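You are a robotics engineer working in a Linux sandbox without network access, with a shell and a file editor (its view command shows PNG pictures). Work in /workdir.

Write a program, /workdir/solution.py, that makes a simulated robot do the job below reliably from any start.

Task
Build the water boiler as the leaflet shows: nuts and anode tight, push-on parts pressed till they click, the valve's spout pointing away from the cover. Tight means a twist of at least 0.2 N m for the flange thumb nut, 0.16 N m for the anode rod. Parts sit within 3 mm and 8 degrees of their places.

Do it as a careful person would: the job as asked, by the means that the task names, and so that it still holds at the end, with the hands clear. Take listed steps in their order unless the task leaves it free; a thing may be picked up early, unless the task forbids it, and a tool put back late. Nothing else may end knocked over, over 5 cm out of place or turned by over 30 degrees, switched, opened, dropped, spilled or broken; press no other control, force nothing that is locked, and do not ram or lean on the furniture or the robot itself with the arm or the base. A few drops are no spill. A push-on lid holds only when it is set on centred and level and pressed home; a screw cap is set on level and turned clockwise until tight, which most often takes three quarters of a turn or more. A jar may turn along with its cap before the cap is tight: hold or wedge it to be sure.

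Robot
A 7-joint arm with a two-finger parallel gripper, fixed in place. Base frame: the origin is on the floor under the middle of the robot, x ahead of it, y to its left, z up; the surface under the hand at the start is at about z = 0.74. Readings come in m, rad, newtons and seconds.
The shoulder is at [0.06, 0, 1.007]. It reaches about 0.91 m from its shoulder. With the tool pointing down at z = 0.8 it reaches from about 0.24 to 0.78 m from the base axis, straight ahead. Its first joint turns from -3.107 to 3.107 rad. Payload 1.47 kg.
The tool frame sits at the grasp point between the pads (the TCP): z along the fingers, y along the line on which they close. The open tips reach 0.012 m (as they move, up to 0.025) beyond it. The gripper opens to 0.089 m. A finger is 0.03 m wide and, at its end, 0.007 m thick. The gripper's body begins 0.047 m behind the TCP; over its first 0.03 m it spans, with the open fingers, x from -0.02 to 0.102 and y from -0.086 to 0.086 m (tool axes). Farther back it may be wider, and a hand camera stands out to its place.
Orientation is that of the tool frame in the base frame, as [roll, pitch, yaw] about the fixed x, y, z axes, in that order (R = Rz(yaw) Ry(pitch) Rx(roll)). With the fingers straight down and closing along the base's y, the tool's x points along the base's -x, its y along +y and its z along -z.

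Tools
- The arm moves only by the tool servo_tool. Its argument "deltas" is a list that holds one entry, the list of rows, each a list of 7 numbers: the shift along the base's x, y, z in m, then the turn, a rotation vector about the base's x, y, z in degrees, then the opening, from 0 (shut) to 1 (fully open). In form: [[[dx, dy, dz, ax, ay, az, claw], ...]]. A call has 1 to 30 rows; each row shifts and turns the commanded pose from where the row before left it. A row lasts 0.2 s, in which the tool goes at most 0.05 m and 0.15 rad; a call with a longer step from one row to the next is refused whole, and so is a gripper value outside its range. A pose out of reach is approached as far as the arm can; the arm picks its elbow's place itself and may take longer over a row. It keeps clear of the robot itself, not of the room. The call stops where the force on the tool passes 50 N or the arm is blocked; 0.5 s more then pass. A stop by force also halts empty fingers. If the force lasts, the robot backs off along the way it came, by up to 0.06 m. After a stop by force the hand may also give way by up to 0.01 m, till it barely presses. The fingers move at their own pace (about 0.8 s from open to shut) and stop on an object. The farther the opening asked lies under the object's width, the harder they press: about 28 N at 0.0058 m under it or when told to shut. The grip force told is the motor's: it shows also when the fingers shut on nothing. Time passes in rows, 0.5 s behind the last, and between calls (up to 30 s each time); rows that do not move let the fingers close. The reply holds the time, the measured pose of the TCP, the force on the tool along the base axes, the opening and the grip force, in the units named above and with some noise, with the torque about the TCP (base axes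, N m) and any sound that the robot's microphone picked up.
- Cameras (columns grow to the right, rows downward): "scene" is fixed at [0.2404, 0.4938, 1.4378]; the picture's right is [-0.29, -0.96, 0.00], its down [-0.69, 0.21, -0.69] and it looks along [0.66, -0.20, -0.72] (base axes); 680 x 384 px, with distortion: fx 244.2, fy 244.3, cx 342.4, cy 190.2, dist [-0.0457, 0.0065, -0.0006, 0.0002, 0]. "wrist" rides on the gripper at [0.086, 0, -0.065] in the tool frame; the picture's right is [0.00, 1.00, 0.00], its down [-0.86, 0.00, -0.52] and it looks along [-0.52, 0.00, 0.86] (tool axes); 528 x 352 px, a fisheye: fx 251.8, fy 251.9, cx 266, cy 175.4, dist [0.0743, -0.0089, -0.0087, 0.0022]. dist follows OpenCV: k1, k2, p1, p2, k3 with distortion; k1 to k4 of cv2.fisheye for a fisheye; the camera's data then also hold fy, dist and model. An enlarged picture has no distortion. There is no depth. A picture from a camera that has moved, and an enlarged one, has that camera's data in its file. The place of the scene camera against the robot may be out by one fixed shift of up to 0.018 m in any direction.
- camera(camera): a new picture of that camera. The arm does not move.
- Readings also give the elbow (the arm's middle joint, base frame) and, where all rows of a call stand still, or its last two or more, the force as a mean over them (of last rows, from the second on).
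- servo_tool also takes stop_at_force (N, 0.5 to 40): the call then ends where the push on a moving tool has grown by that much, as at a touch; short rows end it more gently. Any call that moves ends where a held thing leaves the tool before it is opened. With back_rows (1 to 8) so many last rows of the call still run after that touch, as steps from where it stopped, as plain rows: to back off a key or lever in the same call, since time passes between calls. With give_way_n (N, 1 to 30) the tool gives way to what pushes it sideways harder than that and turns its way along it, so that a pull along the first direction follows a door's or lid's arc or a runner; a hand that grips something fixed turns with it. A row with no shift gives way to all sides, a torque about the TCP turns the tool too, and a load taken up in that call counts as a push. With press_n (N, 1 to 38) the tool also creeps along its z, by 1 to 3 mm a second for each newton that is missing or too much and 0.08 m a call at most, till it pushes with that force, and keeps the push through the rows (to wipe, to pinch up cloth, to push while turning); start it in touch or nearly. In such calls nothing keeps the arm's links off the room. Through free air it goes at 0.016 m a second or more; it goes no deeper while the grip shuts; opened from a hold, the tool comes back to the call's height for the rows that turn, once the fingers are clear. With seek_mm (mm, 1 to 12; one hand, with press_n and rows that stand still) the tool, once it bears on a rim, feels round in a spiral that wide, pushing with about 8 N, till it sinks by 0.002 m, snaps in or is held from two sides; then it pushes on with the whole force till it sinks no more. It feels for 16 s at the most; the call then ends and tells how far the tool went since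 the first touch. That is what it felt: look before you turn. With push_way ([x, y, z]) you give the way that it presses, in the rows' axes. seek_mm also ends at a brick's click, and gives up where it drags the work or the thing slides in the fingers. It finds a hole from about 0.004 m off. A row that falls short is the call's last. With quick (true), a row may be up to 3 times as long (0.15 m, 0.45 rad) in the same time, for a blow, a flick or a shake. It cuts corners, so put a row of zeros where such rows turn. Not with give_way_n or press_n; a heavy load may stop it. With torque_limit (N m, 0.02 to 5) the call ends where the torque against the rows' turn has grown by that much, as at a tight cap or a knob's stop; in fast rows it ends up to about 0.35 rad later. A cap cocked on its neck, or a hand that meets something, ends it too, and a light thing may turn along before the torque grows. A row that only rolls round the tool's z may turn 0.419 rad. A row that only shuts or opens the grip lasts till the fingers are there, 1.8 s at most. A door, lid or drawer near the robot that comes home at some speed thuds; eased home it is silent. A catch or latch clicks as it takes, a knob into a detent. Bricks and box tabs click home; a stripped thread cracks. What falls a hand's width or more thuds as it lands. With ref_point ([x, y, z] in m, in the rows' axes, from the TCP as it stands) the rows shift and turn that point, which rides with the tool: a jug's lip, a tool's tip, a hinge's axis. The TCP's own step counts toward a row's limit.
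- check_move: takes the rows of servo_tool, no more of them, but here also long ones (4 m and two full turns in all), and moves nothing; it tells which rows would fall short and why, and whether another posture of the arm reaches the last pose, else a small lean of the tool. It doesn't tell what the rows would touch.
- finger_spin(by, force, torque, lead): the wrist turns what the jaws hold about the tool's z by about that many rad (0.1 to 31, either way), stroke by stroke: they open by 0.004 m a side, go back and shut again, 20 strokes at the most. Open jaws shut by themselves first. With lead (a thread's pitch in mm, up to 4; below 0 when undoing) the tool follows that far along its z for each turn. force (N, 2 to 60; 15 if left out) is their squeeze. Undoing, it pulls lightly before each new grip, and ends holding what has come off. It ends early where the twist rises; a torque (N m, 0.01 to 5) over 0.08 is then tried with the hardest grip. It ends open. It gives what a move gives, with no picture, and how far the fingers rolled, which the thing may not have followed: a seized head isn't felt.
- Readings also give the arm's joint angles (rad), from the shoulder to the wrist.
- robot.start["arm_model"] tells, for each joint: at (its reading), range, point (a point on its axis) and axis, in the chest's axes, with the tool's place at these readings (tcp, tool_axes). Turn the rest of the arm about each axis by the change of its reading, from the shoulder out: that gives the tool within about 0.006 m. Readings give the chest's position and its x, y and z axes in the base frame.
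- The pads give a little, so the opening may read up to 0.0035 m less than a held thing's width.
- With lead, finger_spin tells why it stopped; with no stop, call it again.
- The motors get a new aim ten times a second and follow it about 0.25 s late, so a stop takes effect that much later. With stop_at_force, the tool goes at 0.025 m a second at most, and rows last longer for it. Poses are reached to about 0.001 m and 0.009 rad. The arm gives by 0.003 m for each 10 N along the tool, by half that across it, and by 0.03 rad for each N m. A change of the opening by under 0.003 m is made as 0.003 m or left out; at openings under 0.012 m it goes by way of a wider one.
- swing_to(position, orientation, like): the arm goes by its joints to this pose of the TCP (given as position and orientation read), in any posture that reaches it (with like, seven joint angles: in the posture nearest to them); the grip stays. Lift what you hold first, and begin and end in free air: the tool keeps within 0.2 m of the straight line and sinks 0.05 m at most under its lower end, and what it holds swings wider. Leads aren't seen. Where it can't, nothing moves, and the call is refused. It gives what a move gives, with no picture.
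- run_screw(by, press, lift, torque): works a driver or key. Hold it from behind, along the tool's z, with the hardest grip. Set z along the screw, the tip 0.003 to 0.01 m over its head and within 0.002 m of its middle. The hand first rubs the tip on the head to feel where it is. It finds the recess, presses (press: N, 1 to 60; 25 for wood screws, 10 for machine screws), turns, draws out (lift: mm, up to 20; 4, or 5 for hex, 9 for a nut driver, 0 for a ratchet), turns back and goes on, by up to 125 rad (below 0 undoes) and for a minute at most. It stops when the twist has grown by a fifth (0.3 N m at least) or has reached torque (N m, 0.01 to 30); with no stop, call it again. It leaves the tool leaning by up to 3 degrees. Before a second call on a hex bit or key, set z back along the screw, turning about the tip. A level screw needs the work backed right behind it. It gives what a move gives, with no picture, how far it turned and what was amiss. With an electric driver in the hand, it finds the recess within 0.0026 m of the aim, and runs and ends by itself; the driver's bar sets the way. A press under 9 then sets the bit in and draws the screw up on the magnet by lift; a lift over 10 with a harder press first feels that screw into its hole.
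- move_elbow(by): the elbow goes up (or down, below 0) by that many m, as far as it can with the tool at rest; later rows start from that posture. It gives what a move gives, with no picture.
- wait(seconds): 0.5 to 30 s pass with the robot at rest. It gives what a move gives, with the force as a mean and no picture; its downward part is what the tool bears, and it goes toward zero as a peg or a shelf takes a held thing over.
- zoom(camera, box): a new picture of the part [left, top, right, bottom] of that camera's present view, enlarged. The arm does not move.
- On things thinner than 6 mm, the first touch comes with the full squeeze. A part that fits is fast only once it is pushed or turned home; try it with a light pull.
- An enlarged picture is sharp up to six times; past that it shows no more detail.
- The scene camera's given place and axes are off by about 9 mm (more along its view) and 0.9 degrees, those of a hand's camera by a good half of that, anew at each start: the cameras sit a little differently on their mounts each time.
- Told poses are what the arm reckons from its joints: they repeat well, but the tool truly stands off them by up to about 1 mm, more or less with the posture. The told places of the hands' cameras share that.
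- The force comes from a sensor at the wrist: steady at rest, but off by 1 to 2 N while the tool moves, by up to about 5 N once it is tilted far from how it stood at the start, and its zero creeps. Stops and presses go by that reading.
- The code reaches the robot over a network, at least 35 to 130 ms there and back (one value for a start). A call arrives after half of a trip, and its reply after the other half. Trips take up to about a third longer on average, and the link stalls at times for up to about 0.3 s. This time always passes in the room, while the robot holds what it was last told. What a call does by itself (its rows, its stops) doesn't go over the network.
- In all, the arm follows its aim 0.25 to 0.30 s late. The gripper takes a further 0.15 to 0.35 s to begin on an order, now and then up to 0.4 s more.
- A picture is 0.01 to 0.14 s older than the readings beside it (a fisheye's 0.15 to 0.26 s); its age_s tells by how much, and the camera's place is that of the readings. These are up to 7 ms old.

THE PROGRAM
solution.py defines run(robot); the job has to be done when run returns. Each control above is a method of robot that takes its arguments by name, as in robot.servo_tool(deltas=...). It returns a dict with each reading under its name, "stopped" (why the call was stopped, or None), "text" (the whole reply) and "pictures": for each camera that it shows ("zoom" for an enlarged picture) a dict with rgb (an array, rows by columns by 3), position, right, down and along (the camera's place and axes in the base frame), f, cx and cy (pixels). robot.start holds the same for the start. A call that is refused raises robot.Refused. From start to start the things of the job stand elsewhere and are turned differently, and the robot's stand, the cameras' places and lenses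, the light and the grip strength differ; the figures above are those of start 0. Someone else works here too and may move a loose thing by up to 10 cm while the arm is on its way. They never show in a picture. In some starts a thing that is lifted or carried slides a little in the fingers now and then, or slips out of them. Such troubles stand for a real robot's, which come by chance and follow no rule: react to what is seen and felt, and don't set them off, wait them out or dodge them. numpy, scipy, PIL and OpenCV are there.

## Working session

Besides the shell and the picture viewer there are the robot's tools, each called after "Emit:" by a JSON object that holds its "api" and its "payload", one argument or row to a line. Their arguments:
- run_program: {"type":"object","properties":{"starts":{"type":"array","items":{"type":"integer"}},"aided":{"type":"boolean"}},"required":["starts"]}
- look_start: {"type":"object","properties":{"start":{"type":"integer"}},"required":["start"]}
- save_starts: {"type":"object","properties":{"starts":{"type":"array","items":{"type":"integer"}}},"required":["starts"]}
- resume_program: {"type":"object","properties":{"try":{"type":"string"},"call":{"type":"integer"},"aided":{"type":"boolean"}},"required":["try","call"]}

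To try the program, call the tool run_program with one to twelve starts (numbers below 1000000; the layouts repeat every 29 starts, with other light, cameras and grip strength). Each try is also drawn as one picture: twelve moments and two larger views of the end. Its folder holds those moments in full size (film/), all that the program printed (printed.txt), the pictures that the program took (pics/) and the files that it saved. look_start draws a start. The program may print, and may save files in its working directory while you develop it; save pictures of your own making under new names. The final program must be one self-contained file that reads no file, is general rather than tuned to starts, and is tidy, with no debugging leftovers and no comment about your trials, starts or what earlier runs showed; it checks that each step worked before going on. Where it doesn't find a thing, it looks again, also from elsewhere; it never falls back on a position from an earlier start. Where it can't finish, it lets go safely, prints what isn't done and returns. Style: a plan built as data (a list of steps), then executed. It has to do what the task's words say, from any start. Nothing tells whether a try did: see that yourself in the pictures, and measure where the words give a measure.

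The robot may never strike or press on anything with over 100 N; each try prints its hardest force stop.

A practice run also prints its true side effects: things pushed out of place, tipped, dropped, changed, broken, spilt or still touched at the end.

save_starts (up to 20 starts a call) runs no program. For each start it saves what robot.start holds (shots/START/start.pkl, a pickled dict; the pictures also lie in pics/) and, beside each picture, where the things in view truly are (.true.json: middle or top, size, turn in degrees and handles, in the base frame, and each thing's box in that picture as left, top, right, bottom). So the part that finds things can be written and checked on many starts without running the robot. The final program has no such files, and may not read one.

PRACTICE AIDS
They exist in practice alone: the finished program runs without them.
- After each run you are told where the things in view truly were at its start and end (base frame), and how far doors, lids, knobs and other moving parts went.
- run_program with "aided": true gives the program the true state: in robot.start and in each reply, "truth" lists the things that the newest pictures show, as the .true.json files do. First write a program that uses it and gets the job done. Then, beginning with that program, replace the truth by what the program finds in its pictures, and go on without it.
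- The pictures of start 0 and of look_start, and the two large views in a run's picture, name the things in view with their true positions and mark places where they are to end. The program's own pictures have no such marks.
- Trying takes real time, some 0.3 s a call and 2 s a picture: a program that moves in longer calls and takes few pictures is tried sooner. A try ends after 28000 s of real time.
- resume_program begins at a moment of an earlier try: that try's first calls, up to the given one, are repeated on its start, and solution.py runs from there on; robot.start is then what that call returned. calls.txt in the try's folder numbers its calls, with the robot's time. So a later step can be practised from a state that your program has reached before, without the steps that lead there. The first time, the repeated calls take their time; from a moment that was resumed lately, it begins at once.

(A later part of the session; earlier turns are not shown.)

Emit:
{"api": "run_program", "payload": {
  "starts": [203,204,205,206,207,208,209,210,211,212,215,216]
}}

```text
start 203: the program ran to its end; ended at 2597 s after 1289 calls; force stops 0; side effects: none; picture: runs/035_start203/film.png
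truly, at the start (base frame, m): boiler tank middle [0.505, 0.05, 0.812], turned -91.0 degrees; flange gasket middle [0.679, -0.133, 0.746], turned -87.0 degrees; heating element middle [0.356, -0.414, 0.794], turned -85.0 degrees; insulating bush middle [0.342, 0.352, 0.746], turned -173.0 degrees; insulating bush middle [0.531, 0.25, 0.746], turned 11.0 degrees; insulating bush middle [0.414, 0.47, 0.746], turned 83.0 degrees; insulating bush middle [0.309, 0.188, 0.746], turned -112.0 degrees; red pipe collar middle [0.334, 0.093, 0.745], turned 51.0 degrees; blue pipe collar middle [0.533, 0.489, 0.745], turned -131.0 degrees; flange thumb nut middle [0.298, -0.116, 0.747], turned 12.0 degrees; flange thumb nut middle [0.6, -0.201, 0.747], turned 171.0 degrees; flange thumb nut middle [0.354, -0.178, 0.747], turned -82.0 degrees; flange thumb nut middle [0.65, -0.362, 0.747], turned 51.0 degrees; rod thermostat middle [0.651, -0.004, 0.759], turned 74.0 degrees; terminal cover middle [0.729, 0.37, 0.779], turned 119.0 degrees; thermostat knob middle [0.595, 0.521, 0.749], turned -94.0 degrees
truly, at the end (base frame, m): boiler tank middle [0.505, 0.05, 0.812], turned -91.0 degrees; red pipe collar middle [0.553, -0.073, 0.845], turned -8.0 degrees; blue pipe collar middle [0.454, -0.071, 0.845], turned 154.0 degrees; terminal cover middle [0.506, 0.12, 0.879], turned 88.0 degrees; thermostat knob middle [0.506, 0.12, 0.929], turned -142.0 degrees; anode cap middle [0.524, -0.002, 0.853], turned 47.0 degrees; pilot lens middle [0.444, -0.001, 0.853], turned -76.0 degrees; safety valve middle [0.453, -0.078, 0.882], turned -92.0 degrees; pipe end cap middle [0.553, -0.072, 0.868], turned 88.0 degrees; rod holder middle [0.538, -0.237, 0.785], turned -91.0 degrees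; element holder middle [0.356, -0.414, 0.777], turned -85.0 degrees

start 204: the program ran to its end; ended at 2593 s after 1320 calls; force stops 1, the hardest at 50 N; side effects: none; picture: runs/035_start204/film.png
truly, at the start (base frame, m): boiler tank middle [0.5, 0.242, 0.812], turned -53.0 degrees; flange gasket middle [0.622, -0.001, 0.746], turned 120.0 degrees; heating element middle [0.656, -0.215, 0.794], turned -51.0 degrees; insulating bush middle [0.226, 0.669, 0.746], turned -173.0 degrees; insulating bush middle [0.168, 0.327, 0.746], turned 146.0 degrees; insulating bush middle [0.306, 0.249, 0.746], turned 18.0 degrees; insulating bush middle [0.535, 0.599, 0.746], turned -7.0 degrees; red pipe collar middle [0.145, 0.47, 0.745], turned -46.0 degrees; blue pipe collar middle [0.287, 0.435, 0.745], turned -36.0 degrees; flange thumb nut middle [0.851, -0.024, 0.747], turned 2.0 degrees; flange thumb nut middle [0.691, -0.076, 0.747], turned -155.0 degrees; flange thumb nut middle [0.454, 0.017, 0.747], turned -77.0 degrees; flange thumb nut middle [0.701, 0.209, 0.747], turned 147.0 degrees; rod thermostat middle [0.384, 0.111, 0.759], turned -67.0 degrees; terminal cover middle [0.41, 0.507, 0.779], turned -148.0 degrees; thermostat knob middle [0.228, 0.367, 0.749], turned 154.0 degrees
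truly, at the end (base frame, m): boiler tank middle [0.5, 0.242, 0.812], turned -53.0 degrees; red pipe collar middle [0.613, 0.174, 0.845], turned -9.0 degrees; blue pipe collar middle [0.533, 0.114, 0.845], turned 17.0 degrees; terminal cover middle [0.458, 0.298, 0.879], turned -145.0 degrees; thermostat knob middle [0.458, 0.298, 0.929], turned 116.0 degrees; anode cap middle [0.547, 0.212, 0.853], turned 122.0 degrees; pilot lens middle [0.483, 0.164, 0.853], turned -18.0 degrees; safety valve middle [0.537, 0.108, 0.882], turned -52.0 degrees; pipe end cap middle [0.613, 0.174, 0.868], turned -75.0 degrees; rod holder middle [0.699, 0.042, 0.785], turned -51.0 degrees

start 205: the program ran to its end; ended at 2399 s after 1211 calls; force stops 0; side effects: none; picture: runs/035_start205/film.png
truly, at the start (base frame, m): boiler tank middle [0.425, 0.368, 0.812], turned -38.0 degrees; flange gasket middle [0.842, 0.047, 0.746], turned -99.0 degrees; heating element middle [0.655, -0.04, 0.794], turned -80.0 degrees; insulating bush middle [0.619, 0.377, 0.746], turned -147.0 degrees; insulating bush middle [0.483, 0.538, 0.746], turned 91.0 degrees; insulating bush middle [0.195, 0.451, 0.746], turned 59.0 degrees; insulating bush middle [0.151, 0.486, 0.746], turned 174.0 degrees; red pipe collar middle [0.137, 0.581, 0.745], turned -170.0 degrees; blue pipe collar middle [0.062, 0.728, 0.745], turned 67.0 degrees; flange thumb nut middle [0.206, 0.37, 0.747], turned -46.0 degrees; flange thumb nut middle [0.394, 0.106, 0.747], turned 147.0 degrees; flange thumb nut middle [0.503, 0.021, 0.747], turned 86.0 degrees; rod thermostat middle [0.342, 0.184, 0.759], turned -163.0 degrees; terminal cover middle [0.283, 0.651, 0.779], turned 83.0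 degrees; thermostat knob middle [0.017, 0.507, 0.749], turned 138.0 degrees; anode rod middle [0.596, 0.104, 0.752], turned -36.0 degrees
truly, at the end (base frame, m): boiler tank middle [0.425, 0.368, 0.812], turned -38.0 degrees; red pipe collar middle [0.552, 0.331, 0.845], turned -131.0 degrees; blue pipe collar middle [0.49, 0.253, 0.845], turned -17.0 degrees; terminal cover middle [0.37, 0.411, 0.879], turned 53.0 degrees; thermostat knob middle [0.37, 0.411, 0.929], turned 175.0 degrees; anode cap middle [0.478, 0.351, 0.853], turned 118.0 degrees; pilot lens middle [0.428, 0.288, 0.853], turned -68.0 degrees; safety valve middle [0.495, 0.248, 0.882], turned -39.0 degrees; pipe end cap middle [0.551, 0.331, 0.868], turned -6.0 degrees; rod holder middle [0.658, 0.195, 0.785], turned -43.0 degrees; element holder middle [0.655, -0.04, 0.777], turned -80.0 degrees

start 206: the program ran to its end; ended at 2577 s after 1331 calls; force stops 1, the hardest at 50 N; side effects: none; picture: runs/035_start206/film.png
truly, at the start (base frame, m): boiler tank middle [0.495, -0.085, 0.812], turned -91.0 degrees; flange gasket middle [0.348, -0.249, 0.746], turned -104.0 degrees; heating element middle [0.347, -0.503, 0.794], turned -88.0 degrees; insulating bush middle [0.316, -0.091, 0.746], turned 56.0 degrees; insulating bush middle [0.403, 0.132, 0.746], turned -174.0 degrees; insulating bush middle [0.562, 0.316, 0.746], turned 99.0 degrees; insulating bush middle [0.579, 0.222, 0.746], turned 46.0 degrees; red pipe collar middle [0.356, 0.004, 0.745], turned -27.0 degrees; blue pipe collar middle [0.435, 0.469, 0.745], turned 48.0 degrees; flange thumb nut middle [0.663, -0.192, 0.747], turned -57.0 degrees; flange thumb nut middle [0.366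, -0.145, 0.747], turned -92.0 degrees; flange thumb nut middle [0.506, -0.535, 0.747], turned -154.0 degrees; flange thumb nut middle [0.453, -0.575, 0.747], turned 33.0 degrees; rod thermostat middle [0.381, -0.35, 0.759], turned -180.0 degrees; terminal cover middle [0.682, 0.069, 0.779], turned -92.0 degrees; thermostat knob middle [0.529, 0.137, 0.749], turned 11.0 degrees
truly, at the end (base frame, m): boiler tank middle [0.495, -0.085, 0.812], turned -91.0 degrees; red pipe collar middle [0.544, -0.207, 0.845], turned 101.0 degrees; blue pipe collar middle [0.444, -0.206, 0.845], turned -12.0 degrees; terminal cover middle [0.496, -0.015, 0.879], turned -91.0 degrees; thermostat knob middle [0.496, -0.015, 0.929], turned -47.0 degrees; anode cap middle [0.515, -0.137, 0.853], turned 13.0 degrees; pilot lens middle [0.435, -0.136, 0.853], turned -88.0 degrees; safety valve middle [0.444, -0.214, 0.882], turned -89.0 degrees; pipe end cap middle [0.544, -0.207, 0.868], turned 159.0 degrees; rod holder middle [0.547, -0.376, 0.785], turned -91.0 degrees; element holder middle [0.347, -0.503, 0.777], turned -88.0 degrees

start 207: the program ran to its end; ended at 2585 s after 1348 calls; force stops 0; side effects: none; picture: runs/035_start207/film.png
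truly, at the start (base frame, m): boiler tank middle [0.419, 0.453, 0.812], turned -56.0 degrees; flange gasket middle [0.394, 0.14, 0.746], turned 162.0 degrees; heating element middle [0.615, 0.06, 0.794], turned -68.0 degrees; insulating bush middle [0.148, 0.782, 0.746], turned -1.0 degrees; insulating bush middle [0.272, 0.301, 0.746], turned 47.0 degrees; insulating bush middle [0.172, 0.365, 0.746], turned 32.0 degrees; insulating bush middle [0.145, 0.52, 0.746], turned -69.0 degrees; red pipe collar middle [0.046, 0.516, 0.745], turned 67.0 degrees; blue pipe collar middle [0.172, 0.632, 0.745], turned -41.0 degrees; flange thumb nut middle [0.69, 0.262, 0.747], turned -139.0 degrees; flange thumb nut middle [0.726, 0.126, 0.747], turned 130.0 degrees; flange thumb nut middle [0.487, 0.17, 0.747], turned -15.0 degrees; flange thumb nut middle [0.53, 0.225, 0.747], turned 39.0 degrees; rod thermostat middle [0.659, 0.372, 0.759], turned -165.0 degrees; terminal cover middle [0.253, 0.693, 0.779], turned -44.0 degrees; thermostat knob middle [0.099, 0.464, 0.749], turned -117.0 degrees
truly, at the end (base frame, m): boiler tank middle [0.419, 0.453, 0.812], turned -56.0 degrees; red pipe collar middle [0.528, 0.379, 0.845], turned 12.0 degrees; blue pipe collar middle [0.444, 0.324, 0.845], turned -60.0 degrees; terminal cover middle [0.38, 0.511, 0.879], turned -56.0 degrees; thermostat knob middle [0.38, 0.511, 0.929], turned -159.0 degrees; anode cap middle [0.464, 0.42, 0.853], turned 60.0 degrees; pilot lens middle [0.398, 0.376, 0.853], turned -24.0 degrees; safety valve middle [0.449, 0.317, 0.882], turned -59.0 degrees; pipe end cap middle [0.528, 0.379, 0.868], turned -14.0 degrees; rod holder middle [0.607, 0.23, 0.785], turned -46.0 degrees; element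 holder middle [0.615, 0.06, 0.777], turned -68.0 degrees

start 208: the program ran to its end; ended at 2512 s after 1283 calls; force stops 0; side effects: none; picture: runs/035_start208/film.png
truly, at the start (base frame, m): boiler tank middle [0.477, 0.067, 0.812], turned -86.0 degrees; flange gasket middle [0.318, -0.149, 0.746], turned 163.0 degrees; heating element middle [0.367, -0.358, 0.794], turned -93.0 degrees; insulating bush middle [0.455, 0.408, 0.746], turned -165.0 degrees; insulating bush middle [0.321, 0.176, 0.746], turned -101.0 degrees; insulating bush middle [0.41, 0.441, 0.746], turned -42.0 degrees; insulating bush middle [0.278, 0.39, 0.746], turned -150.0 degrees; red pipe collar middle [0.612, 0.173, 0.745], turned -158.0 degrees; blue pipe collar middle [0.296, 0.285, 0.745], turned -158.0 degrees; flange thumb nut middle [0.64, -0.122, 0.747], turned -172.0 degrees; flange thumb nut middle [0.635, -0.05, 0.747], turned -157.0 degrees; flange thumb nut middle [0.327, 0.033, 0.747], turned -58.0 degrees; flange thumb nut middle [0.61, -0.422, 0.747], turned -91.0 degrees; rod thermostat middle [0.469, -0.248, 0.759], turned -89.0 degrees; terminal cover middle [0.589, 0.351, 0.779], turned -116.0 degrees; thermostat knob middle [0.327, 0.125, 0.749], turned 143.0 degrees
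truly, at the end (base frame, m): boiler tank middle [0.477, 0.067, 0.812], turned -86.0 degrees; red pipe collar middle [0.535, -0.052, 0.845], turned -104.0 degrees; blue pipe collar middle [0.435, -0.058, 0.845], turned 146.0 degrees; terminal cover middle [0.473, 0.137, 0.879], turned -87.0 degrees; thermostat knob middle [0.473, 0.137, 0.929], turned -19.0 degrees; anode cap middle [0.5, 0.016, 0.853], turned -9.0 degrees; pilot lens middle [0.42, 0.011, 0.853], turned -101.0 degrees; safety valve middle [0.435, -0.065, 0.882], turned -88.0 degrees; pipe end cap middle [0.535, -0.052, 0.868], turned -14.0 degrees; rod holder middle [0.531, -0.23, 0.785], turned -88.0 degrees; element holder middle [0.367, -0.358, 0.777], turned -93.0 degrees

start 209: the program ran to its end; ended at 1943 s after 1283 calls; force stops 0; side effects: none; picture: runs/035_start209/film.png
truly, at the start (base frame, m): boiler tank middle [0.457, 0.309, 0.812], turned -52.0 degrees; flange gasket middle [0.585, -0.032, 0.746], turned -85.0 degrees; heating element middle [0.654, -0.133, 0.794], turned -58.0 degrees; insulating bush middle [0.397, 0.169, 0.746], turned 170.0 degrees; insulating bush middle [0.322, 0.498, 0.746], turned 9.0 degrees; insulating bush middle [0.161, 0.45, 0.746], turned 169.0 degrees; insulating bush middle [0.295, 0.752, 0.746], turned -36.0 degrees; red pipe collar middle [0.153, 0.556, 0.745], turned -114.0 degrees; blue pipe collar middle [0.045, 0.621, 0.745], turned 85.0 degrees; flange thumb nut middle [0.517, 0.055, 0.747], turned -39.0 degrees; flange thumb nut middle [0.773, 0.105, 0.747], turned 127.0 degrees; flange thumb nut middle [0.411, 0.088, 0.747], turned 52.0 degrees; flange thumb nut middle [0.822, -0.011, 0.747], turned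 -146.0 degrees; rod thermostat middle [0.604, 0.389, 0.759], turned -100.0 degrees; terminal cover middle [0.39, 0.654, 0.779], turned 48.0 degrees; thermostat knob middle [0.21, 0.601, 0.749], turned 25.0 degrees
truly, at the end (base frame, m): boiler tank middle [0.457, 0.309, 0.812], turned -52.0 degrees; heating element middle [0.415, 0.364, 0.831], turned 38.0 degrees; insulating bush middle [0.356, 0.371, 0.862], turned 12.0 degrees; insulating bush middle [0.322, 0.498, 0.746], turned 9.0 degrees; insulating bush middle [0.161, 0.45, 0.746], turned 169.0 degrees; insulating bush middle [0.347, 0.825, 0.746], turned -36.0 degrees; red pipe collar middle [0.181, 0.521, 0.745], turned -84.0 degrees; blue pipe collar middle [0.24, 0.541, 0.745], turned 85.0 degrees; flange thumb nut middle [0.52, 0.039, 0.747], turned -39.0 degrees; flange thumb nut middle [0.58, 0.059, 0.747], turned 127.0 degrees; flange thumb nut middle [0.54, -0.04, 0.747], turned 52.0 degrees; flange thumb nut middle [0.6, -0.001, 0.747], turned -171.0 degrees; rod thermostat middle [0.137, 0.72, 0.759], turned -180.0 degrees; terminal cover middle [0.361, 0.641, 0.779], turned 60.0 degrees; thermostat knob middle [0.181, 0.601, 0.749], turned 25.0 degrees; anode rod middle [0.46, 0.061, 0.751], turned 26.0 degrees

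start 210: the program ran to its end; ended at 421 s after 273 calls; force stops 0; side effects: none; picture: runs/035_start210/film.png
truly, at the start (base frame, m): boiler tank middle [0.501, 0.052, 0.812], turned -95.0 degrees; flange gasket middle [0.583, -0.29, 0.746], turned 132.0 degrees; heating element middle [0.3, -0.368, 0.794], turned -95.0 degrees; insulating bush middle [0.65, 0.162, 0.746], turned 111.0 degrees; insulating bush middle [0.397, 0.207, 0.746], turned -104.0 degrees; insulating bush middle [0.312, 0.226, 0.746], turned 117.0 degrees; insulating bush middle [0.416, 0.248, 0.746], turned 98.0 degrees; red pipe collar middle [0.316, 0.03, 0.745], turned 105.0 degrees; blue pipe collar middle [0.398, 0.303, 0.745], turned -47.0 degrees; flange thumb nut middle [0.335, -0.049, 0.747], turned -56.0 degrees; flange thumb nut middle [0.654, -0.324, 0.747], turned -105.0 degrees; flange thumb nut middle [0.281, -0.253, 0.747], turned 64.0 degrees; flange thumb nut middle [0.294, -0.175, 0.747], turned -69.0 degrees; rod thermostat middle [0.423, -0.31, 0.759], turned 96.0 degrees; terminal cover middle [0.567, 0.316, 0.779], turned -81.0 degrees; thermostat knob middle [0.329, 0.283, 0.749], turned 23.0 degrees
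truly, at the end (base frame, m): boiler tank middle [0.501, 0.052, 0.812], turned -95.0 degrees; flange gasket middle [0.579, -0.136, 0.756], turned 143.0 degrees; heating element middle [0.3, -0.368, 0.794], turned -95.0 degrees; insulating bush middle [0.65, 0.162, 0.746], turned 111.0 degrees; insulating bush middle [0.312, 0.226, 0.746], turned 117.0 degrees; red pipe collar middle [0.316, 0.03, 0.745], turned 105.0 degrees; flange thumb nut middle [0.335, -0.049, 0.747], turned -56.0 degrees; flange thumb nut middle [0.654, -0.324, 0.747], turned -105.0 degrees; flange thumb nut middle [0.281, -0.253, 0.747], turned 64.0 degrees; flange thumb nut middle [0.294, -0.175, 0.747], turned -69.0 degrees; rod thermostat middle [0.423, -0.31, 0.759], turned 96.0 degrees; terminal cover middle [0.567, 0.316, 0.779], turned -81.0 degrees; anode rod middle [0.602, -0.119, 0.751], turned 129.0 degrees; anode cap middle [0.395, 0.378, 0.753], turned -155.0 degrees; pilot lens middle [0.347, -0.129, 0.749], turned 64.0 degrees; safety valve middle [0.699, 0.345, 0.752], turned -104.0 degrees

start 211: the program ran to its end; ended at 2530 s after 1280 calls; force stops 0; side effects: none; picture: runs/035_start211/film.png
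truly, at the start (base frame, m): boiler tank middle [0.602, 0.026, 0.812], turned 96.0 degrees; flange gasket middle [0.534, -0.445, 0.746], turned 47.0 degrees; heating element middle [0.359, -0.444, 0.794], turned -98.0 degrees; insulating bush middle [0.403, 0.31, 0.746], turned -52.0 degrees; insulating bush middle [0.319, 0.426, 0.746], turned 27.0 degrees; insulating bush middle [0.321, 0.565, 0.746], turned -136.0 degrees; insulating bush middle [0.455, 0.139, 0.746], turned -5.0 degrees; red pipe collar middle [0.36, 0.224, 0.745], turned 13.0 degrees; blue pipe collar middle [0.728, 0.306, 0.745], turned -125.0 degrees; flange thumb nut middle [0.355, -0.054, 0.747], turned -20.0 degrees; flange thumb nut middle [0.454, 0.062, 0.747], turned -9.0 degrees; flange thumb nut middle [0.327, 0.045, 0.747], turned -94.0 degrees; flange thumb nut middle [0.341, -0.105, 0.747], turned 176.0 degrees; rod thermostat middle [0.831, -0.388, 0.759], turned 43.0 degrees; terminal cover middle [0.562, 0.297, 0.779], turned -97.0 degrees; thermostat knob middle [0.506, 0.502, 0.749], turned -87.0 degrees
truly, at the end (base frame, m): boiler tank middle [0.603, 0.026, 0.812], turned 96.0 degrees; red pipe collar middle [0.54, 0.142, 0.845], turned -1.0 degrees; blue pipe collar middle [0.639, 0.153, 0.845], turned -135.0 degrees; terminal cover middle [0.61, -0.043, 0.879], turned -174.0 degrees; thermostat knob middle [0.61, -0.043, 0.929], turned -140.0 degrees; anode cap middle [0.577, 0.076, 0.853], turned -52.0 degrees; pilot lens middle [0.657, 0.085, 0.853], turned 72.0 degrees; safety valve middle [0.639, 0.161, 0.882], turned 95.0 degrees; pipe end cap middle [0.54, 0.142, 0.868], turned 41.0 degrees; water boiler leaflet middle [0.832, 0.004, 0.873], turned -88.0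 degrees

start 212: the program ran to its end; ended at 2911 s after 1464 calls; force stops 1, the hardest at 50 N; side effects: none; picture: runs/035_start212/film.png
truly, at the start (base frame, m): boiler tank middle [0.394, 0.362, 0.812], turned -52.0 degrees; flange gasket middle [0.427, 0.069, 0.746], turned 40.0 degrees; heating element middle [0.54, -0.043, 0.794], turned -45.0 degrees; insulating bush middle [0.248, 0.286, 0.746], turned 76.0 degrees; insulating bush middle [0.074, 0.52, 0.746], turned -167.0 degrees; insulating bush middle [0.138, 0.694, 0.746], turned 5.0 degrees; insulating bush middle [0.214, 0.477, 0.746], turned -40.0 degrees; red pipe collar middle [0.075, 0.671, 0.745], turned 61.0 degrees; blue pipe collar middle [0.157, 0.319, 0.745], turned -173.0 degrees; flange thumb nut middle [0.516, 0.062, 0.747], turned -96.0 degrees; flange thumb nut middle [0.653, 0.266, 0.747], turned -174.0 degrees; flange thumb nut middle [0.753, 0.161, 0.747], turned -30.0 degrees; flange thumb nut middle [0.314, 0.168, 0.747], turned 9.0 degrees; rod thermostat middle [0.744, 0.034, 0.759], turned -165.0 degrees; terminal cover middle [0.285, 0.618, 0.779], turned -59.0 degrees; thermostat knob middle [0.038, 0.618, 0.749], turned -49.0 degrees
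truly, at the end (base frame, m): boiler tank middle [0.394, 0.362, 0.812], turned -52.0 degrees; red pipe collar middle [0.508, 0.298, 0.845], turned 69.0 degrees; blue pipe collar middle [0.429, 0.236, 0.845], turned -162.0 degrees; terminal cover middle [0.35, 0.417, 0.879], turned -52.0 degrees; thermostat knob middle [0.351, 0.418, 0.929], turned -96.0 degrees; anode cap middle [0.441, 0.334, 0.853], turned -108.0 degrees; pilot lens middle [0.378, 0.284, 0.853], turned -37.0 degrees; safety valve middle [0.434, 0.23, 0.882], turned -52.0 degrees; pipe end cap middle [0.508, 0.297, 0.868], turned 146.0 degrees; rod holder middle [0.584, 0.171, 0.785], turned -50.0 degrees; element holder middle [0.54, -0.043, 0.777], turned -45.0 degrees

start 215: the program ran to its end; ended at 2396 s after 1255 calls; force stops 0; side effects: none; picture: runs/035_start215/film.png
truly, at the start (base frame, m): boiler tank middle [0.506, 0.128, 0.812], turned -91.0 degrees; flange gasket middle [0.7, -0.177, 0.746], turned -84.0 degrees; heating element middle [0.408, -0.315, 0.794], turned -87.0 degrees; insulating bush middle [0.327, 0.401, 0.746], turned -41.0 degrees; insulating bush middle [0.277, 0.462, 0.746], turned -57.0 degrees; insulating bush middle [0.439, 0.41, 0.746], turned 18.0 degrees; red pipe collar middle [0.372, 0.623, 0.745], turned 37.0 degrees; blue pipe collar middle [0.613, 0.523, 0.745], turned 95.0 degrees; flange thumb nut middle [0.508, -0.226, 0.747], turned 0.0 degrees; flange thumb nut middle [0.334, 0.005, 0.747], turned 4.0 degrees; flange thumb nut middle [0.641, -0.353, 0.747], turned -141.0 degrees; flange thumb nut middle [0.55, -0.428, 0.747], turned 23.0 degrees; rod thermostat middle [0.526, -0.283, 0.759], turned 116.0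 degrees; terminal cover middle [0.658, 0.422, 0.779], turned 102.0 degrees; thermostat knob middle [0.408, 0.344, 0.749], turned -27.0 degrees; anode rod middle [0.53, -0.169, 0.751], turned 166.0 degrees
truly, at the end (base frame, m): boiler tank middle [0.506, 0.128, 0.812], turned -90.0 degrees; red pipe collar middle [0.556, 0.005, 0.845], turned -25.0 degrees; blue pipe collar middle [0.456, 0.007, 0.845], turned 47.0 degrees; terminal cover middle [0.507, 0.198, 0.879], turned 90.0 degrees; thermostat knob middle [0.507, 0.198, 0.928], turned -74.0 degrees; anode cap middle [0.526, 0.076, 0.853], turned 75.0 degrees; pilot lens middle [0.446, 0.076, 0.853], turned -52.0 degrees; safety valve middle [0.456, -0.001, 0.882], turned -92.0 degrees; pipe end cap middle [0.555, 0.006, 0.868], turned 21.0 degrees; rod holder middle [0.575, -0.157, 0.785], turned -74.0 degrees; element holder middle [0.408, -0.315, 0.777], turned -87.0 degrees

start 216: the program ran to its end; ended at 2375 s after 1221 calls; force stops 1, the hardest at 50 N; side effects: none; picture: runs/035_start216/film.png
truly, at the start (base frame, m): boiler tank middle [0.433, 0.348, 0.812], turned -43.0 degrees; flange gasket middle [0.476, 0.089, 0.746], turned 67.0 degrees; heating element middle [0.757, -0.002, 0.794], turned -57.0 degrees; insulating bush middle [0.4, 0.211, 0.746], turned -151.0 degrees; insulating bush middle [0.595, 0.425, 0.746], turned 31.0 degrees; insulating bush middle [0.223, 0.492, 0.746], turned 101.0 degrees; insulating bush middle [0.33, 0.512, 0.746], turned 118.0 degrees; red pipe collar middle [0.249, 0.731, 0.745], turned -53.0 degrees; blue pipe collar middle [0.177, 0.414, 0.745], turned -32.0 degrees; flange thumb nut middle [0.284, 0.279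, 0.747], turned -144.0 degrees; flange thumb nut middle [0.36, 0.169, 0.747], turned -116.0 degrees; flange thumb nut middle [0.79, 0.251, 0.747], turned 132.0 degrees; rod thermostat middle [0.54, 0.154, 0.759], turned -145.0 degrees; terminal cover middle [0.433, 0.668, 0.779], turned 132.0 degrees; thermostat knob middle [0.106, 0.598, 0.749], turned 163.0 degrees; anode rod middle [0.431, 0.104, 0.751], turned 5.0 degrees
truly, at the end (base frame, m): boiler tank middle [0.432, 0.347, 0.812], turned -42.0 degrees; red pipe collar middle [0.556, 0.301, 0.845], turned -95.0 degrees; blue pipe collar middle [0.489, 0.228, 0.845], turned -73.0 degrees; terminal cover middle [0.38, 0.394, 0.879], turned 136.0 degrees; thermostat knob middle [0.381, 0.393, 0.928], turned 124.0 degrees; anode cap middle [0.484, 0.327, 0.853], turned 66.0 degrees; pilot lens middle [0.43, 0.267, 0.853], turned -36.0 degrees; safety valve middle [0.494, 0.223, 0.882], turned -44.0 degrees; pipe end cap middle [0.556, 0.302, 0.868], turned 64.0 degrees; rod holder middle [0.683, 0.192, 0.785], turned -43.0 degrees
```

```bash
cd /workdir; cp -al runs/035_* keep/ 2>/dev/null; ./tr.sh 035 14
```

```text
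203: The boiler is built.
    [208]  {} f [-0.5, -0.5, 0.2] w 0.01 0.1 | heard: thud / stopped in row 5: the held thing left the tool
  TROUBLE[208] the bush is not in the fingers [put_on, insert, travel, glide, check_hold]
    [626] swing_to REFUSED it found no way there; nothing moved
  TROUBLE[626] swing_to was refused (it found no way there; nothing moved) [<genexpr>, <genexpr>, view_from_above, swing, call]
    [976]  {} f [0.3, 0.0, -0.8] w 0.026 0.1 | heard: thud / stopped in row 19: the held thing left the tool
  TROUBLE[976] the knob is not in the fingers [put_on, insert, travel, glide, check_hold]
204: The boiler is built.
  TROUBLE[466] the fingers did not close on the nut as they should [attempt, put_on, fetch, take]
205: The boiler is built.
206: The boiler is built.
207: The boiler is built.
  TROUBLE[118] the fingers did not close on the gasket as they should [attempt, put_on, fetch, take]
208: The boiler is built.
209: Not done: bush, bush, bush, nut, nut, nut, nut, an
  TROUBLE[203] the fingers did not close on the bush as they should [attempt, put_on, fetch, take]
  TROUBLE[421] the bush was not found [attempt, put_on, fetch, uncover]
     x5
210: Not done: gasket, element, bush, bush, bush, bush,
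    [122]  {} f [0.8, -0.4, 0.0] w 0.0429 0.0 | stopped in row 9: the held thing left the tool
  TROUBLE[122] the gasket is not in the fingers [put_on, insert, travel, glide, check_hold]
    [157]  {stop_at_force: 10} f [0.1, -0.2, -0.4] w 0.0429 0.1 | stopped in row 3: the held thing left the tool
  TROUBLE[157] the gasket is not in the fingers [put_on, fetch, take, check_hold]
    [194]  {} f [-0.2, -0.2, -0.8] w 0.0426 0.1 | stopped in row 3: the held thing left the tool
  TROUBLE[194] the gasket is not in the fingers [restage, set_down, travel, glide, check_hold]
    [234]  {} f [-0.1, -0.5, -0.4] w 0.0429 0.0 | stopped in row 3: the held thing left the tool
  TROUBLE[234] the gasket is not in the fingers [restage, set_down, travel, glide, check_hold]
    [271]  {} f [0.3, 0.2, -0.7] w 0.0429 0.1 | stopped in row 3: the held thing left the tool
  TROUBLE[271] the gasket is not in the fingers [restage, set_down, travel, glide, check_hold]
211: The boiler is built.
    [207]  {} f [0.0, 0.2, -0.7] w 0.0093 0.2 | stopped in row 6: the held thing left the tool
  TROUBLE[207] the bush is not in the fingers [put_on, insert, travel, glide, check_hold]
  TROUBLE[395] the fingers did not close on the nut as they should [attempt, put_on, fetch, take]
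    [431]  {stop_at_force: 10} f [-0.6, 0.9, -0.8] w 0.0183 0.1 | stopped in row 3: the held thing left the tool
  TROUBLE[431] the nut is not in the fingers [put_on, fetch, take, check_hold]
    [617]  {} f [0.7, 1.1, -0.2] w 0.0189 0.1 | stopped in row 4: the held thing left the tool
  TROUBLE[617] the nut is not in the fingers [put_on, insert, travel, glide, check_hold]
212: The boiler is built.
    [121]  {} f [-0.1, 0.0, 0.1] w 0.0429 0.1 | stopped in row 5: the held thing left the tool
  TROUBLE[121] the gasket is not in the fingers [put_on, insert, travel, glide, check_hold]
    [400]  {} f [-0.4, 0.1, -0.4] w 0.0185 0.1 | stopped in row 4: the held thing left the tool
  TROUBLE[400] the nut is not in the fingers [put_on, insert, travel, glide, check_hold]
    [494]  {} f [0.0, -0.4, 0.0] w 0.0185 0.1 | stopped in row 17: the held thing left the tool
  TROUBLE[494] the nut is not in the fingers [put_on, insert, travel, glide, check_hold]
    [778]  {} f [0.5, 0.1, 0.3] w 0.0044 0.1 | heard: thud / stopped in row 8: the held thing left the tool
  TROUBLE[778] the anode is not in the fingers [restage, set_down, travel, glide, check_hold]
    [1057]  {} f [-0.2, -0.2, 0.3] w 0.0405 0.1 | heard: thud / stopped in row 5: the held thing left the tool
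  TROUBLE[1057] the cover is not in the fingers [put_on, insert, travel, glide, check_hold]
    [1212]  {} f [0.3, -0.3, 0.5] w 0.0279 0.1 | heard: thud / stopped in row 8: the held thing left the tool
  TROUBLE[1212] the blue collar is not in the fingers [put_on, insert, travel, glide, check_hold]
215: The boiler is built.
    [152]  {} f [-0.1, -0.3, -0.2] w 0.0237 0.0 | stopped in row 3: the held thing left the tool
  TROUBLE[152] the element is not in the fingers [put_on, insert, travel, glide, check_hold]
216: The boiler is built.
    [1111]  {} f [2.0, 1.3, 1.0] w 0.0299 21.9 | heard: pop 
```

```bash
cd /workdir && ./lg.sh 035 210 | cut -c1-200 | head -60
```

```text
survey tank:0.86 leaflet:0.87 cover:0.91 element:0.93 rack:0.89 stand:0.48 thermostat:0.81 blue collar:0.87 red collar:0.86 anode cap:0.83 anode:0.67 valve:0.81 gasket:0.88 knob:0.91 pipe cap:0.90 lam
=== gasket [106] t 122.7 cpu 20
 take[111] gasket at [ 0.582 -0.291 0.745] tilt 0 lean 0 0 roll 0.0 cost 3.2 w 57.8 73.8 grip [ 0. -0. 28.9] 
 fit[115] take gasket d [0.1 0.5 0.6] [0. 0. 0.] 0.96
 held w 0.0445 2.7 f [ 0.1 -0.2 -0.5] q [-0.09 0.73 -0.5 1.66 0.43 0.86 -0.42]
 [122] sv {} f [0.8, -0.4, 0.0] w 0.0429 0.0 | stopped in row 9: the held thing left the tool
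 foot [206.3 116.3 106.8]
TROUBLE[122] the gasket is not in the fingers ['put_on', 'insert', 'travel', 'glide', 'check_hold']
gasket: the gasket is not in the fingers.
 STUDY[148] gasket views 5 trust 0.95 at [ 0.575 -0.154 0.761] tilt 34 
 take[148] gasket at [ 0.575 -0.154 0.761] tilt 34 lean -30 0 roll -0.28 cost 5.1 w 57.8 73.8 grip [-0. 0. 28.9] 
 fit[152] take gasket d [0.1 0. 0.4] [-0.6 -0.3 0.3] 0.84
 [157] sv {'stop_at_force': 10} f [0.1, -0.2, -0.4] w 0.0429 0.1 | stopped in row 3: the held thing left the tool
 foot [194.6 92.8 25.8]
TROUBLE[157] the gasket is not in the fingers ['put_on', 'fetch', 'g', 'take', 'check_hold']
gasket: the gasket is not in the fingers.
 STUDY[184] gasket views 5 trust 0.91 at [ 0.573 -0.144 0.757] tilt 24 
 take[184] gasket at [ 0.573 -0.144 0.757] tilt 24 lean 0 -9 roll -0.38 cost 5.7 w 57.8 65.8 grip [-7.1 0. 26.8] 
 fit[188] take gasket d [-0.3 0.3 -0.2] [-0. 0. -1.8] 0.83
 held w 0.0581 27.8 f [-0.3 -0.3 -0.7] q [-0.77 0.55 0.39 1.93 0.28 0.76 -0.3 ]
 [194] sv {} f [-0.2, -0.2, -0.8] w 0.0426 0.1 | stopped in row 3: the held thing left the tool
 foot [185.9 91.6 82.4]
TROUBLE[194] the gasket is not in the fingers ['restage', 'set_down', 'travel', 'glide', 'check_hold']
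gasket: the gasket is not in the fingers.
 STUDY[224] gasket views 5 trust 0.91 at [ 0.576 -0.138 0.757] tilt 24 
 take[224] gasket at [ 0.576 -0.138 0.757] tilt 24 lean 0 -9 roll -0.38 cost 7.7 w 57.8 73.8 grip [-7.1 0. 26.8] 
 fit[228] take gasket d [-0.7 0.3 -0.5] [-0.4 0.3 0.1] 0.86
 held w 0.0581 28.0 f [ 0.2 -0.2 -0.7] q [-0.61 0.52 0.23 1.93 0.4 0.76 -0.36]
 [234] sv {} f [-0.1, -0.5, -0.4] w 0.0429 0.0 | stopped in row 3: the held thing left the tool
 foot [180.4 94.5 88.8]
TROUBLE[234] the gasket is not in the fingers ['restage', 'set_down', 'travel', 'glide', 'check_hold']
gasket: the gasket is not in the fingers.
 STUDY[261] gasket views 5 trust 0.94 at [ 0.58 -0.145 0.757] tilt 24 
 take[261] gasket at [ 0.58 -0.145 0.757] tilt 24 lean 5 -11 roll -0.31 cost 6.7 w 57.8 65.8 grip [-6.9 0. 27.8] 
 fit[265] take gasket d [-0.4 0.6 -0.8] [-0.1 0.2 0.4] 0.85
 held w 0.0578 27.8 f [-0.2 0.1 -0.5] q [-0.61 0.5 0.25 1.96 0.33 0.69 -0.42]
 [271] sv {} f [0.3, 0.2, -0.7] w 0.0429 0.1 | stopped in row 3: the held thing left the tool
 foot [186. 99.1 89.9]
TROUBLE[271] the gasket is not in the fingers ['restage', 'set_down', 'travel', 'glide', 'check_hold']
gasket: the gasket is not in the fingers.
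Not done: gasket, element, bush, bush, bush, bush, nut, nut, nut, nut, anode, thermostat, anode cap, cover, lamp, knob, blue collar, red collar, pipe cap, valve
```

```bash
cd /workdir && for r in "116 126" "153 160" "189 198" "230 238"; do python3 trc.py 035 210 $r | sed -e 's/\[[^]]*\] \[[^]]*\] \(\[[^]]*\] [0-9.]* [0-9.]*\)$/\1/'; echo; done; grep -h -A3 "take\[[0-9]*\] gasket" keep/*/log.txt | grep -E "take\[|held w|TROUBLE" | sed -e 's/ f \[.*//' -e 's/.*tilt/tilt/' -e 's/cost.*grip/grip/' -e 's/truth.*//' | tr -s ' ' | paste -sd' ' | sed 's/ tilt/\ntilt/g' | sed -e 's/w 0.04[0-9]* [23].[0-9]/OK/' -e 's/-0\./0./g' -e 's/\[ /[/' | sort | uniq -c | sort -rn | cut -c1-170; cat ov.py | head -20; cat mont.py
```

```text
116 157 [ 0.582 -0.29   0.813] [-0.1 -0.3  0.1] 0.0741 0.0
117 160 [ 0.583 -0.29   0.768] [ 0.  -0.2 -0.1] 0.0741 0.0
118 161 [ 0.583 -0.291  0.769] [ 0.7 -0.4  2.2] 0.0445 2.9
119 162 [ 0.582 -0.291  0.769] [ 1.  -0.3  2.5] 0.0445 3.9
120 163 [ 0.582 -0.29   0.778] [ 0.1 -0.2 -0.5] 0.0445 2.7
121 164 [ 0.582 -0.29   0.815] [ 0.2  0.  -0.3] 0.0445 2.9
122 166 [ 0.596 -0.167  0.878] [ 0.8 -0.4  0. ] 0.0429 0.0
123 169 [ 0.597 -0.166  0.918] [-0.1 -0.4 -0.1] 0.0429 0.0
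124 170 [ 0.596 -0.167  0.931] [-0.1 -0.2 -0.1] 0.0889 0.1
125 172 [ 0.539 -0.151  1.012] [ 0.2 -0.5  0.3] 0.0889 0.1
126 173 [ 0.54  -0.151  1.012] [ 0.3 -0.2  0. ] 0.0889 0.0

153 217 [ 0.581 -0.166  0.826] [-0.2 -0.1  0. ] 0.0741 0.1
154 220 [ 0.581 -0.165  0.78 ] [-0.2  0.  -0.2] 0.0741 0.0
155 221 [ 0.581 -0.165  0.78 ] [-0.2  0.   0. ] 0.0559 27.9
156 222 [ 0.581 -0.165  0.78 ] [ 0.2 -0.2  0.2] 0.0559 28.2
157 223 [ 0.581 -0.165  0.791] [ 0.1 -0.2 -0.4] 0.0429 0.1
158 226 [ 0.581 -0.165  0.83 ] [ 0.1 -0.2 -0.5] 0.0429 0.0
159 228 [ 0.581 -0.166  0.882] [ 0.   0.  -0.7] 0.0885 0.1
160 231 [ 0.519 -0.139  1.012] [ 0.4 -0.3  0. ] 0.0885 0.0

189 280 [ 0.577 -0.154  0.822] [ 0.2 -0.1 -0.3] 0.0657 0.1
190 283 [ 0.577 -0.154  0.776] [ 0.1 -0.1  0. ] 0.0657 0.1
191 284 [ 0.577 -0.154  0.776] [-0.5 -0.2 -0.1] 0.0581 28.3
192 285 [ 0.577 -0.154  0.776] [-0.3  0.  -0.2] 0.0581 28.0
193 286 [ 0.577 -0.154  0.787] [-0.3 -0.3 -0.7] 0.0581 27.8
194 288 [ 0.577 -0.154  0.848] [-0.2 -0.2 -0.8] 0.0426 0.1
195 290 [ 0.576 -0.154  0.888] [ 0.1 -0.3 -0.7] 0.0426 0.1
196 292 [ 0.577 -0.154  0.9  ] [ 0.1 -0.4 -0.5] 0.0889 0.1
197 294 [ 0.516 -0.131  1.011] [-0.1 -0.5 -0.3] 0.0889 0.0
198 295 [ 0.516 -0.131  1.011] [ 0.2 -0.1 -0.3] 0.0889 0.0

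230 349 [ 0.579 -0.149  0.776] [ 0.1  0.  -0.2] 0.0741 0.1
231 350 [ 0.579 -0.149  0.776] [0.5 0.3 0.3] 0.0581 28.0
232 351 [ 0.579 -0.149  0.776] [0.1 0.2 0.3] 0.0581 28.0
233 352 [ 0.58  -0.149  0.786] [ 0.2 -0.2 -0.7] 0.0581 28.0
234 354 [ 0.58  -0.149  0.854] [-0.1 -0.5 -0.4] 0.0429 0.0
235 356 [ 0.579 -0.149  0.895] [ 0.  -0.3 -0.4] 0.0429 0.0
236 357 [ 0.58  -0.149  0.911] [-0.1 -0.1 -0.4] 0.0889 0.1
237 359 [ 0.519 -0.126  1.012] [-0.3 -0.1 -0.4] 0.0889 0.0
238 360 [ 0.519 -0.126  1.011] [ 0.2 -0.3  0. ] 0.0889 0.1

     25 tilt 0 lean 0 0 roll 0.0 grip [0. 0. 28.9]   held OK
     10 tilt 0 lean 0 0 roll 0.0 grip [0. 0. 27.9]   held OK
      4 tilt 0 lean 20 20 roll 0.0 grip [-16.1 0. 27.5]   held OK
      2 tilt 0 yaw 162.0 z [0, 12]  held OK
      2 tilt 0 yaw -84.0 z [0, 12]  held OK
      2 tilt 0 lean 0 0 roll 0.0 grip [4. 0. 28.9]   held OK
      2 tilt 0 lean -20 -20 roll 0.0 grip [16.1 0. 27.5]   held OK
      1 tilt 34 lean -30 0 roll 0.28 grip [0. 0. 28.9] 
      1 tilt 24 lean 5 -11 roll 0.31 grip [-6.9 0. 27.8]   held w 0.0578 27.8
      1 tilt 24 lean 0 -9 roll 0.38 grip [-7.1 0. 26.8]   held w 0.0581 28.0
      1 tilt 24 lean 0 -9 roll 0.38 grip [-7.1 0. 26.8]   held w 0.0581 27.8
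      1 tilt 10 yaw 12.0 z [98, 124]  held OK
      1 tilt 10 yaw 10.0 z [98, 124]  held OK
      1 tilt 0 yaw 94.0 z [0, 12]  held OK
      1 tilt 0 yaw 55.0 z [0, 12]  held OK
      1 tilt 0 yaw 47.0 z [0, 12]  held OK
      1 tilt 0 yaw 40.0 z [0, 12]  held OK
      1 tilt 0 yaw 39.0 z [0, 12]  held OK
      1 tilt 0 yaw 18.0 z [0, 12]  held OK
      1 tilt 0 yaw 163.0 z [0, 12]  held w 0.0439 1.8
      1 tilt 0 yaw 156.0 z [0, 12]  held OK
      1 tilt 0 yaw 120.0 z [0, 12]  held OK
      1 tilt 0 yaw 0.0 z [0, 12]  held OK
      1 tilt 0 yaw -99.0 z [0, 12]  held OK
      1 tilt 0 yaw -95.0 z [0, 12]  held OK
      1 tilt 0 yaw -89.0 z [0, 12]  held OK
      1 tilt 0 yaw -85.0 z [0, 12]  held OK
      1 tilt 0 yaw -8.0 z [0, 12]  held OK
      1 tilt 0 yaw -34.0 z [0, 12]  held OK
      1 tilt 0 yaw -28.0 z [0, 12]  held w 0.0432 0.0 TROUBLE[121] the gasket is not in the fingers ['attempt', 'insert', 'travel', 'glide', 'check_hold']
      1 tilt 0 yaw -23.0 z [0, 12]  held OK
      1 tilt 0 yaw -159.0 z [0, 12]  held OK
      1 tilt 0 yaw -138.0 z [0, 12]  held OK
      1 tilt 0 yaw -134.0 z [0, 12]  held OK
      1 tilt 0 yaw -104.0 z [0, 12]  held OK
      1 tilt 0 lean 5 5 roll 0.0 grip [-8.5 0. 28.9]   held OK
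      1 tilt 0 lean 5 5 roll 0.0 grip [-11.5 0. 27.9]   held OK
      1 tilt 0 lean 20 20 roll 0.0 grip [-13.1 0. 27.5]   held OK
      1 tilt 0 lean 0 0 roll 0.0 grip [0. 0. 28.9]   held w 0.0444 4.0
      1 tilt 0 lean 0 0 roll 0.0 grip [0. 0. 28.9]   held w 0.0443 4.0
      1 tilt 0 lean 0 0 roll 0.0 grip [0. 0. 27.9]  TROUBLE[135] the fingers did not close on the gasket as they should ['attempt', 'put_on', 'fetch', 'g', 'take']
      1 tilt 0 lean 0 0 roll 0.0 grip [0. 0. 27.9]  TROUBLE[118] the fingers did not close on the gasket as they should ['attempt', 'put_on', 'fetch', 'g', 'take']
      1 tilt 0 lean 0 0 roll 0.0 grip [0. 0. 27.9]   held w 0.0428 4.3
      1 tilt 0 lean 0 0 roll 0.0 grip [-4. 0. 28.9]   held OK
# ov.py cols scale RUN:START:n[,n..] ...  (n suffixed r = raw, f = first fit only)
import sys,pickle,glob,cv2,numpy as np,os
from mont import mont,pic
if os.path.exists('v/a.png'): os.remove('v/a.png')
ims=[]; sc=float(sys.argv[2])
for a in sys.argv[3:]:
    run,s,ns=a.split(':'); d=f'runs/{run}_start{s}'; R=pickle.load(open(d+'/rec.pkl','rb'))['rec']
    for n in ns.split(','):
        k=int(n.rstrip('rf')); im=cv2.imread(pic(d,k)); im=cv2.resize(im,None,fx=sc,fy=sc,interpolation=cv2.INTER_AREA if sc<1 else cv2.INTER_CUBIC)
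        rs=[r for r in R if r['n']==k]; best={}
        for r in rs:
            if r['kind'] not in best or (r['share']>best[r['kind']]['share']+.05 and 'f' not in n): best[r['kind']]=r
        if 'r' not in n:
            for r in best.values():
                for u,b in zip(r['px'][::2],r['border'][::2]): cv2.circle(im,tuple(int(v) for v in ((u+.5)*sc-.5)*16),8,(0,255,0) if b else (255,0,255),-1,cv2.LINE_AA,4)
        cv2.putText(im,f'{s}:{n}',(3,14),0,.5,(0,0,255),1); ims.append(im)
mont(ims,'v/a.png',int(sys.argv[1]))
import sys,cv2,numpy as np
def mont(files,out,cols=2,scale=1.0,labels=True):
    ims=[cv2.imread(f) if isinstance(f,str) else f for f in files]
    ims=[cv2.resize(i,None,fx=scale,fy=scale,interpolation=cv2.INTER_CUBIC if scale>1 else cv2.INTER_AREA) for i in ims]
    h=max(i.shape[0] for i in ims); w=max(i.shape[1] for i in ims)
    rows=(len(ims)+cols-1)//cols
    M=np.zeros((rows*h,cols*w,3),np.uint8)
    for k,i in enumerate(ims):
        r,c=divmod(k,cols); M[r*h:r*h+i.shape[0],c*w:c*w+i.shape[1]]=i
        if labels and isinstance(files[k],str): cv2.putText(M,files[k][-28:],(c*w+3,r*h+12),0,0.4,(0,255,255),1)
    cv2.imwrite(out,M)
if __name__=='__main__':
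    mont(sys.argv[4:],sys.argv[1],int(sys.argv[2]),float(sys.argv[3]))
def pic(d,n):
    import glob,os
    z=[int(l.split()[0]) for l in open(d+'/calls.txt') if l.split()[-1]=='zoom']
    return sorted(glob.glob(d+'/pics/*_zoom.png'),key=lambda f:int(os.path.basename(f).split('_')[0]))[z.index(n)]
```

```bash
cd /workdir && python3 ov.py 4 0.55 035:210:152,188,228,265 && echo ok; ./lg.sh 035 209 "\[19[0-9]\]" "TROUBLE.421" | grep -v "fit\[\|foot\|held w\|sv {" | cut -c1-130 | head -40
```

```text
ok
 take[194] bush at [0.295 0.752 0.746] tilt 0 lean 20 20 roll 0.0 cost 5.5 w 17.7 33.7 grip [-13.2 0. 29.5] 
TROUBLE[203] the fingers did not close on the bush as they should ['attempt', 'put_on', 'fetch', 'g', 'take']
bush: the fingers did not close on the bush as they should.
 STUDY[208] bush views 0 trust 0.00 at [0.347 0.825 0.746] tilt 0 
 suspect[208] bush None
 suspect[212] bush None
 suspect[217] bush None
 suspect[220] bush None
 suspect[225] bush None
 suspect[228] bush None
 STUDY[249] bush views 5 trust 0.00 at [-0.096 0.65 0.749] tilt 92 
 suspect[249] bush None
 suspect[254] bush None
 suspect[258] bush None
 suspect[318] bush [0.573 0.256 0.852]
 STUDY[338] bush views 5 trust 0.00 at [0.573 0.256 0.852] tilt 0 
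 suspect[338] bush None
 take[344] nut at [ 0.822 -0.01 0.747] tilt 0 lean 15 15 roll 0.0 cost 2.0 w 26.6 42.6 grip [-6.4 0. 30.5] 
 suspect[367] bush None
 take[373] anode cap at [0.256 0.307 0.753] tilt 0 lean 0 0 roll 0.0 cost 0.8 w 38.0 54.0 grip [-0. 0. 33.7] 
 suspect[396] bush None
 take[399] nut at [0.517 0.055 0.747] tilt 0 lean 0 0 roll 0.0 cost 0.9 w 26.6 42.6 grip [-0. 0. 27.8] 
 suspect[421] bush None
TROUBLE[421] the bush was not found ['<lambda>', 'attempt', 'put_on', 'fetch', 'uncover']
```

View /workdir/v/a.png

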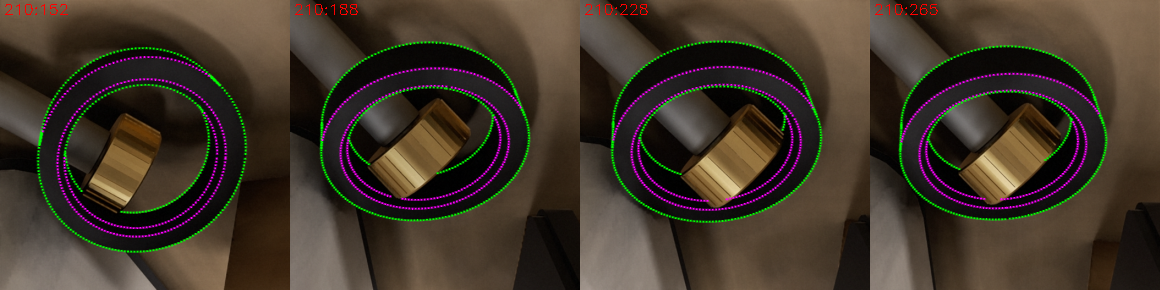

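```bash
cd /workdir
cat > ex/x6.py <<'E'
def run(robot):
    def rows(r,op,**k):
        a=robot.servo_tool(deltas=[[[*x,0,0,0,op/.0887] for x in r]],**k); _print(round(a['position'][2],4),a['gripper_width'],a['finger_force'],(a['stopped'] or '')[:45]); return a
    a=rows([[0,0,0]],.0428); a=rows([[0,0,0]],.0428)
    op=a['gripper_width']-.003
    rows([[0,0,0]],op)
    for k in range(4): rows([[0,0,.002]]*4,op)
    rows([[0,0,0]],.0428); rows([[0,0,0]],.0428); rows([[0,0,.02]]*3,.0428)
E
./mk.sh ex/x6.py
```

```text
(no output)
```

Emit:
{"api": "resume_program", "payload": {
  "try": "035_start210",
  "call": 190
}}

```text
start 210: the program ran to its end; ended at 296 s after 10 calls; force stops 0; side effects: none; picture: runs/036_start210/film.png
truly, at the start (base frame, m): boiler tank middle [0.501, 0.052, 0.812], turned -95.0 degrees; flange gasket middle [0.583, -0.29, 0.746], turned 132.0 degrees; heating element middle [0.3, -0.368, 0.794], turned -95.0 degrees; insulating bush middle [0.65, 0.162, 0.746], turned 111.0 degrees; insulating bush middle [0.397, 0.207, 0.746], turned -104.0 degrees; insulating bush middle [0.312, 0.226, 0.746], turned 117.0 degrees; insulating bush middle [0.416, 0.248, 0.746], turned 98.0 degrees; red pipe collar middle [0.316, 0.03, 0.745], turned 105.0 degrees; blue pipe collar middle [0.398, 0.303, 0.745], turned -47.0 degrees; flange thumb nut middle [0.335, -0.049, 0.747], turned -56.0 degrees; flange thumb nut middle [0.654, -0.324, 0.747], turned -105.0 degrees; flange thumb nut middle [0.281, -0.253, 0.747], turned 64.0 degrees; flange thumb nut middle [0.294, -0.175, 0.747], turned -69.0 degrees; rod thermostat middle [0.423, -0.31, 0.759], turned 96.0 degrees; terminal cover middle [0.567, 0.316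, 0.779], turned -81.0 degrees; thermostat knob middle [0.329, 0.283, 0.749], turned 23.0 degrees
truly, at the end (base frame, m): boiler tank middle [0.501, 0.052, 0.812], turned -95.0 degrees; flange gasket middle [0.575, -0.136, 0.756], turned 154.0 degrees; heating element middle [0.3, -0.368, 0.794], turned -95.0 degrees; insulating bush middle [0.65, 0.162, 0.746], turned 111.0 degrees; insulating bush middle [0.397, 0.207, 0.746], turned -104.0 degrees; insulating bush middle [0.416, 0.248, 0.746], turned 98.0 degrees; red pipe collar middle [0.316, 0.03, 0.745], turned 105.0 degrees; blue pipe collar middle [0.398, 0.303, 0.745], turned -47.0 degrees; flange thumb nut middle [0.335, -0.049, 0.747], turned -56.0 degrees; flange thumb nut middle [0.654, -0.324, 0.747], turned -105.0 degrees; flange thumb nut middle [0.281, -0.253, 0.747], turned 64.0 degrees; flange thumb nut middle [0.294, -0.175, 0.747], turned -69.0 degrees; rod thermostat middle [0.423, -0.31, 0.759], turned 96.0 degrees; terminal cover middle [0.567, 0.316, 0.779], turned -81.0 degrees; anode rod middle [0.6, -0.12, 0.751], turned 128.0 degrees; anode cap middle [0.395, 0.378, 0.753], turned -155.0 degrees
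0.776 0.0581 28.3 
0.7761 0.0581 28.1 
0.776 0.0581 9.3 
0.7852 0.0581 9.6 
0.7921 0.0578 6.8 
0.7984 0.0551 0.0 stopped in row 3: the held thing left the too
0.8061 0.0551 0.0 
0.8062 0.0433 0.2 
0.8061 0.0433 0.0 
0.866 0.0433 0.1
```

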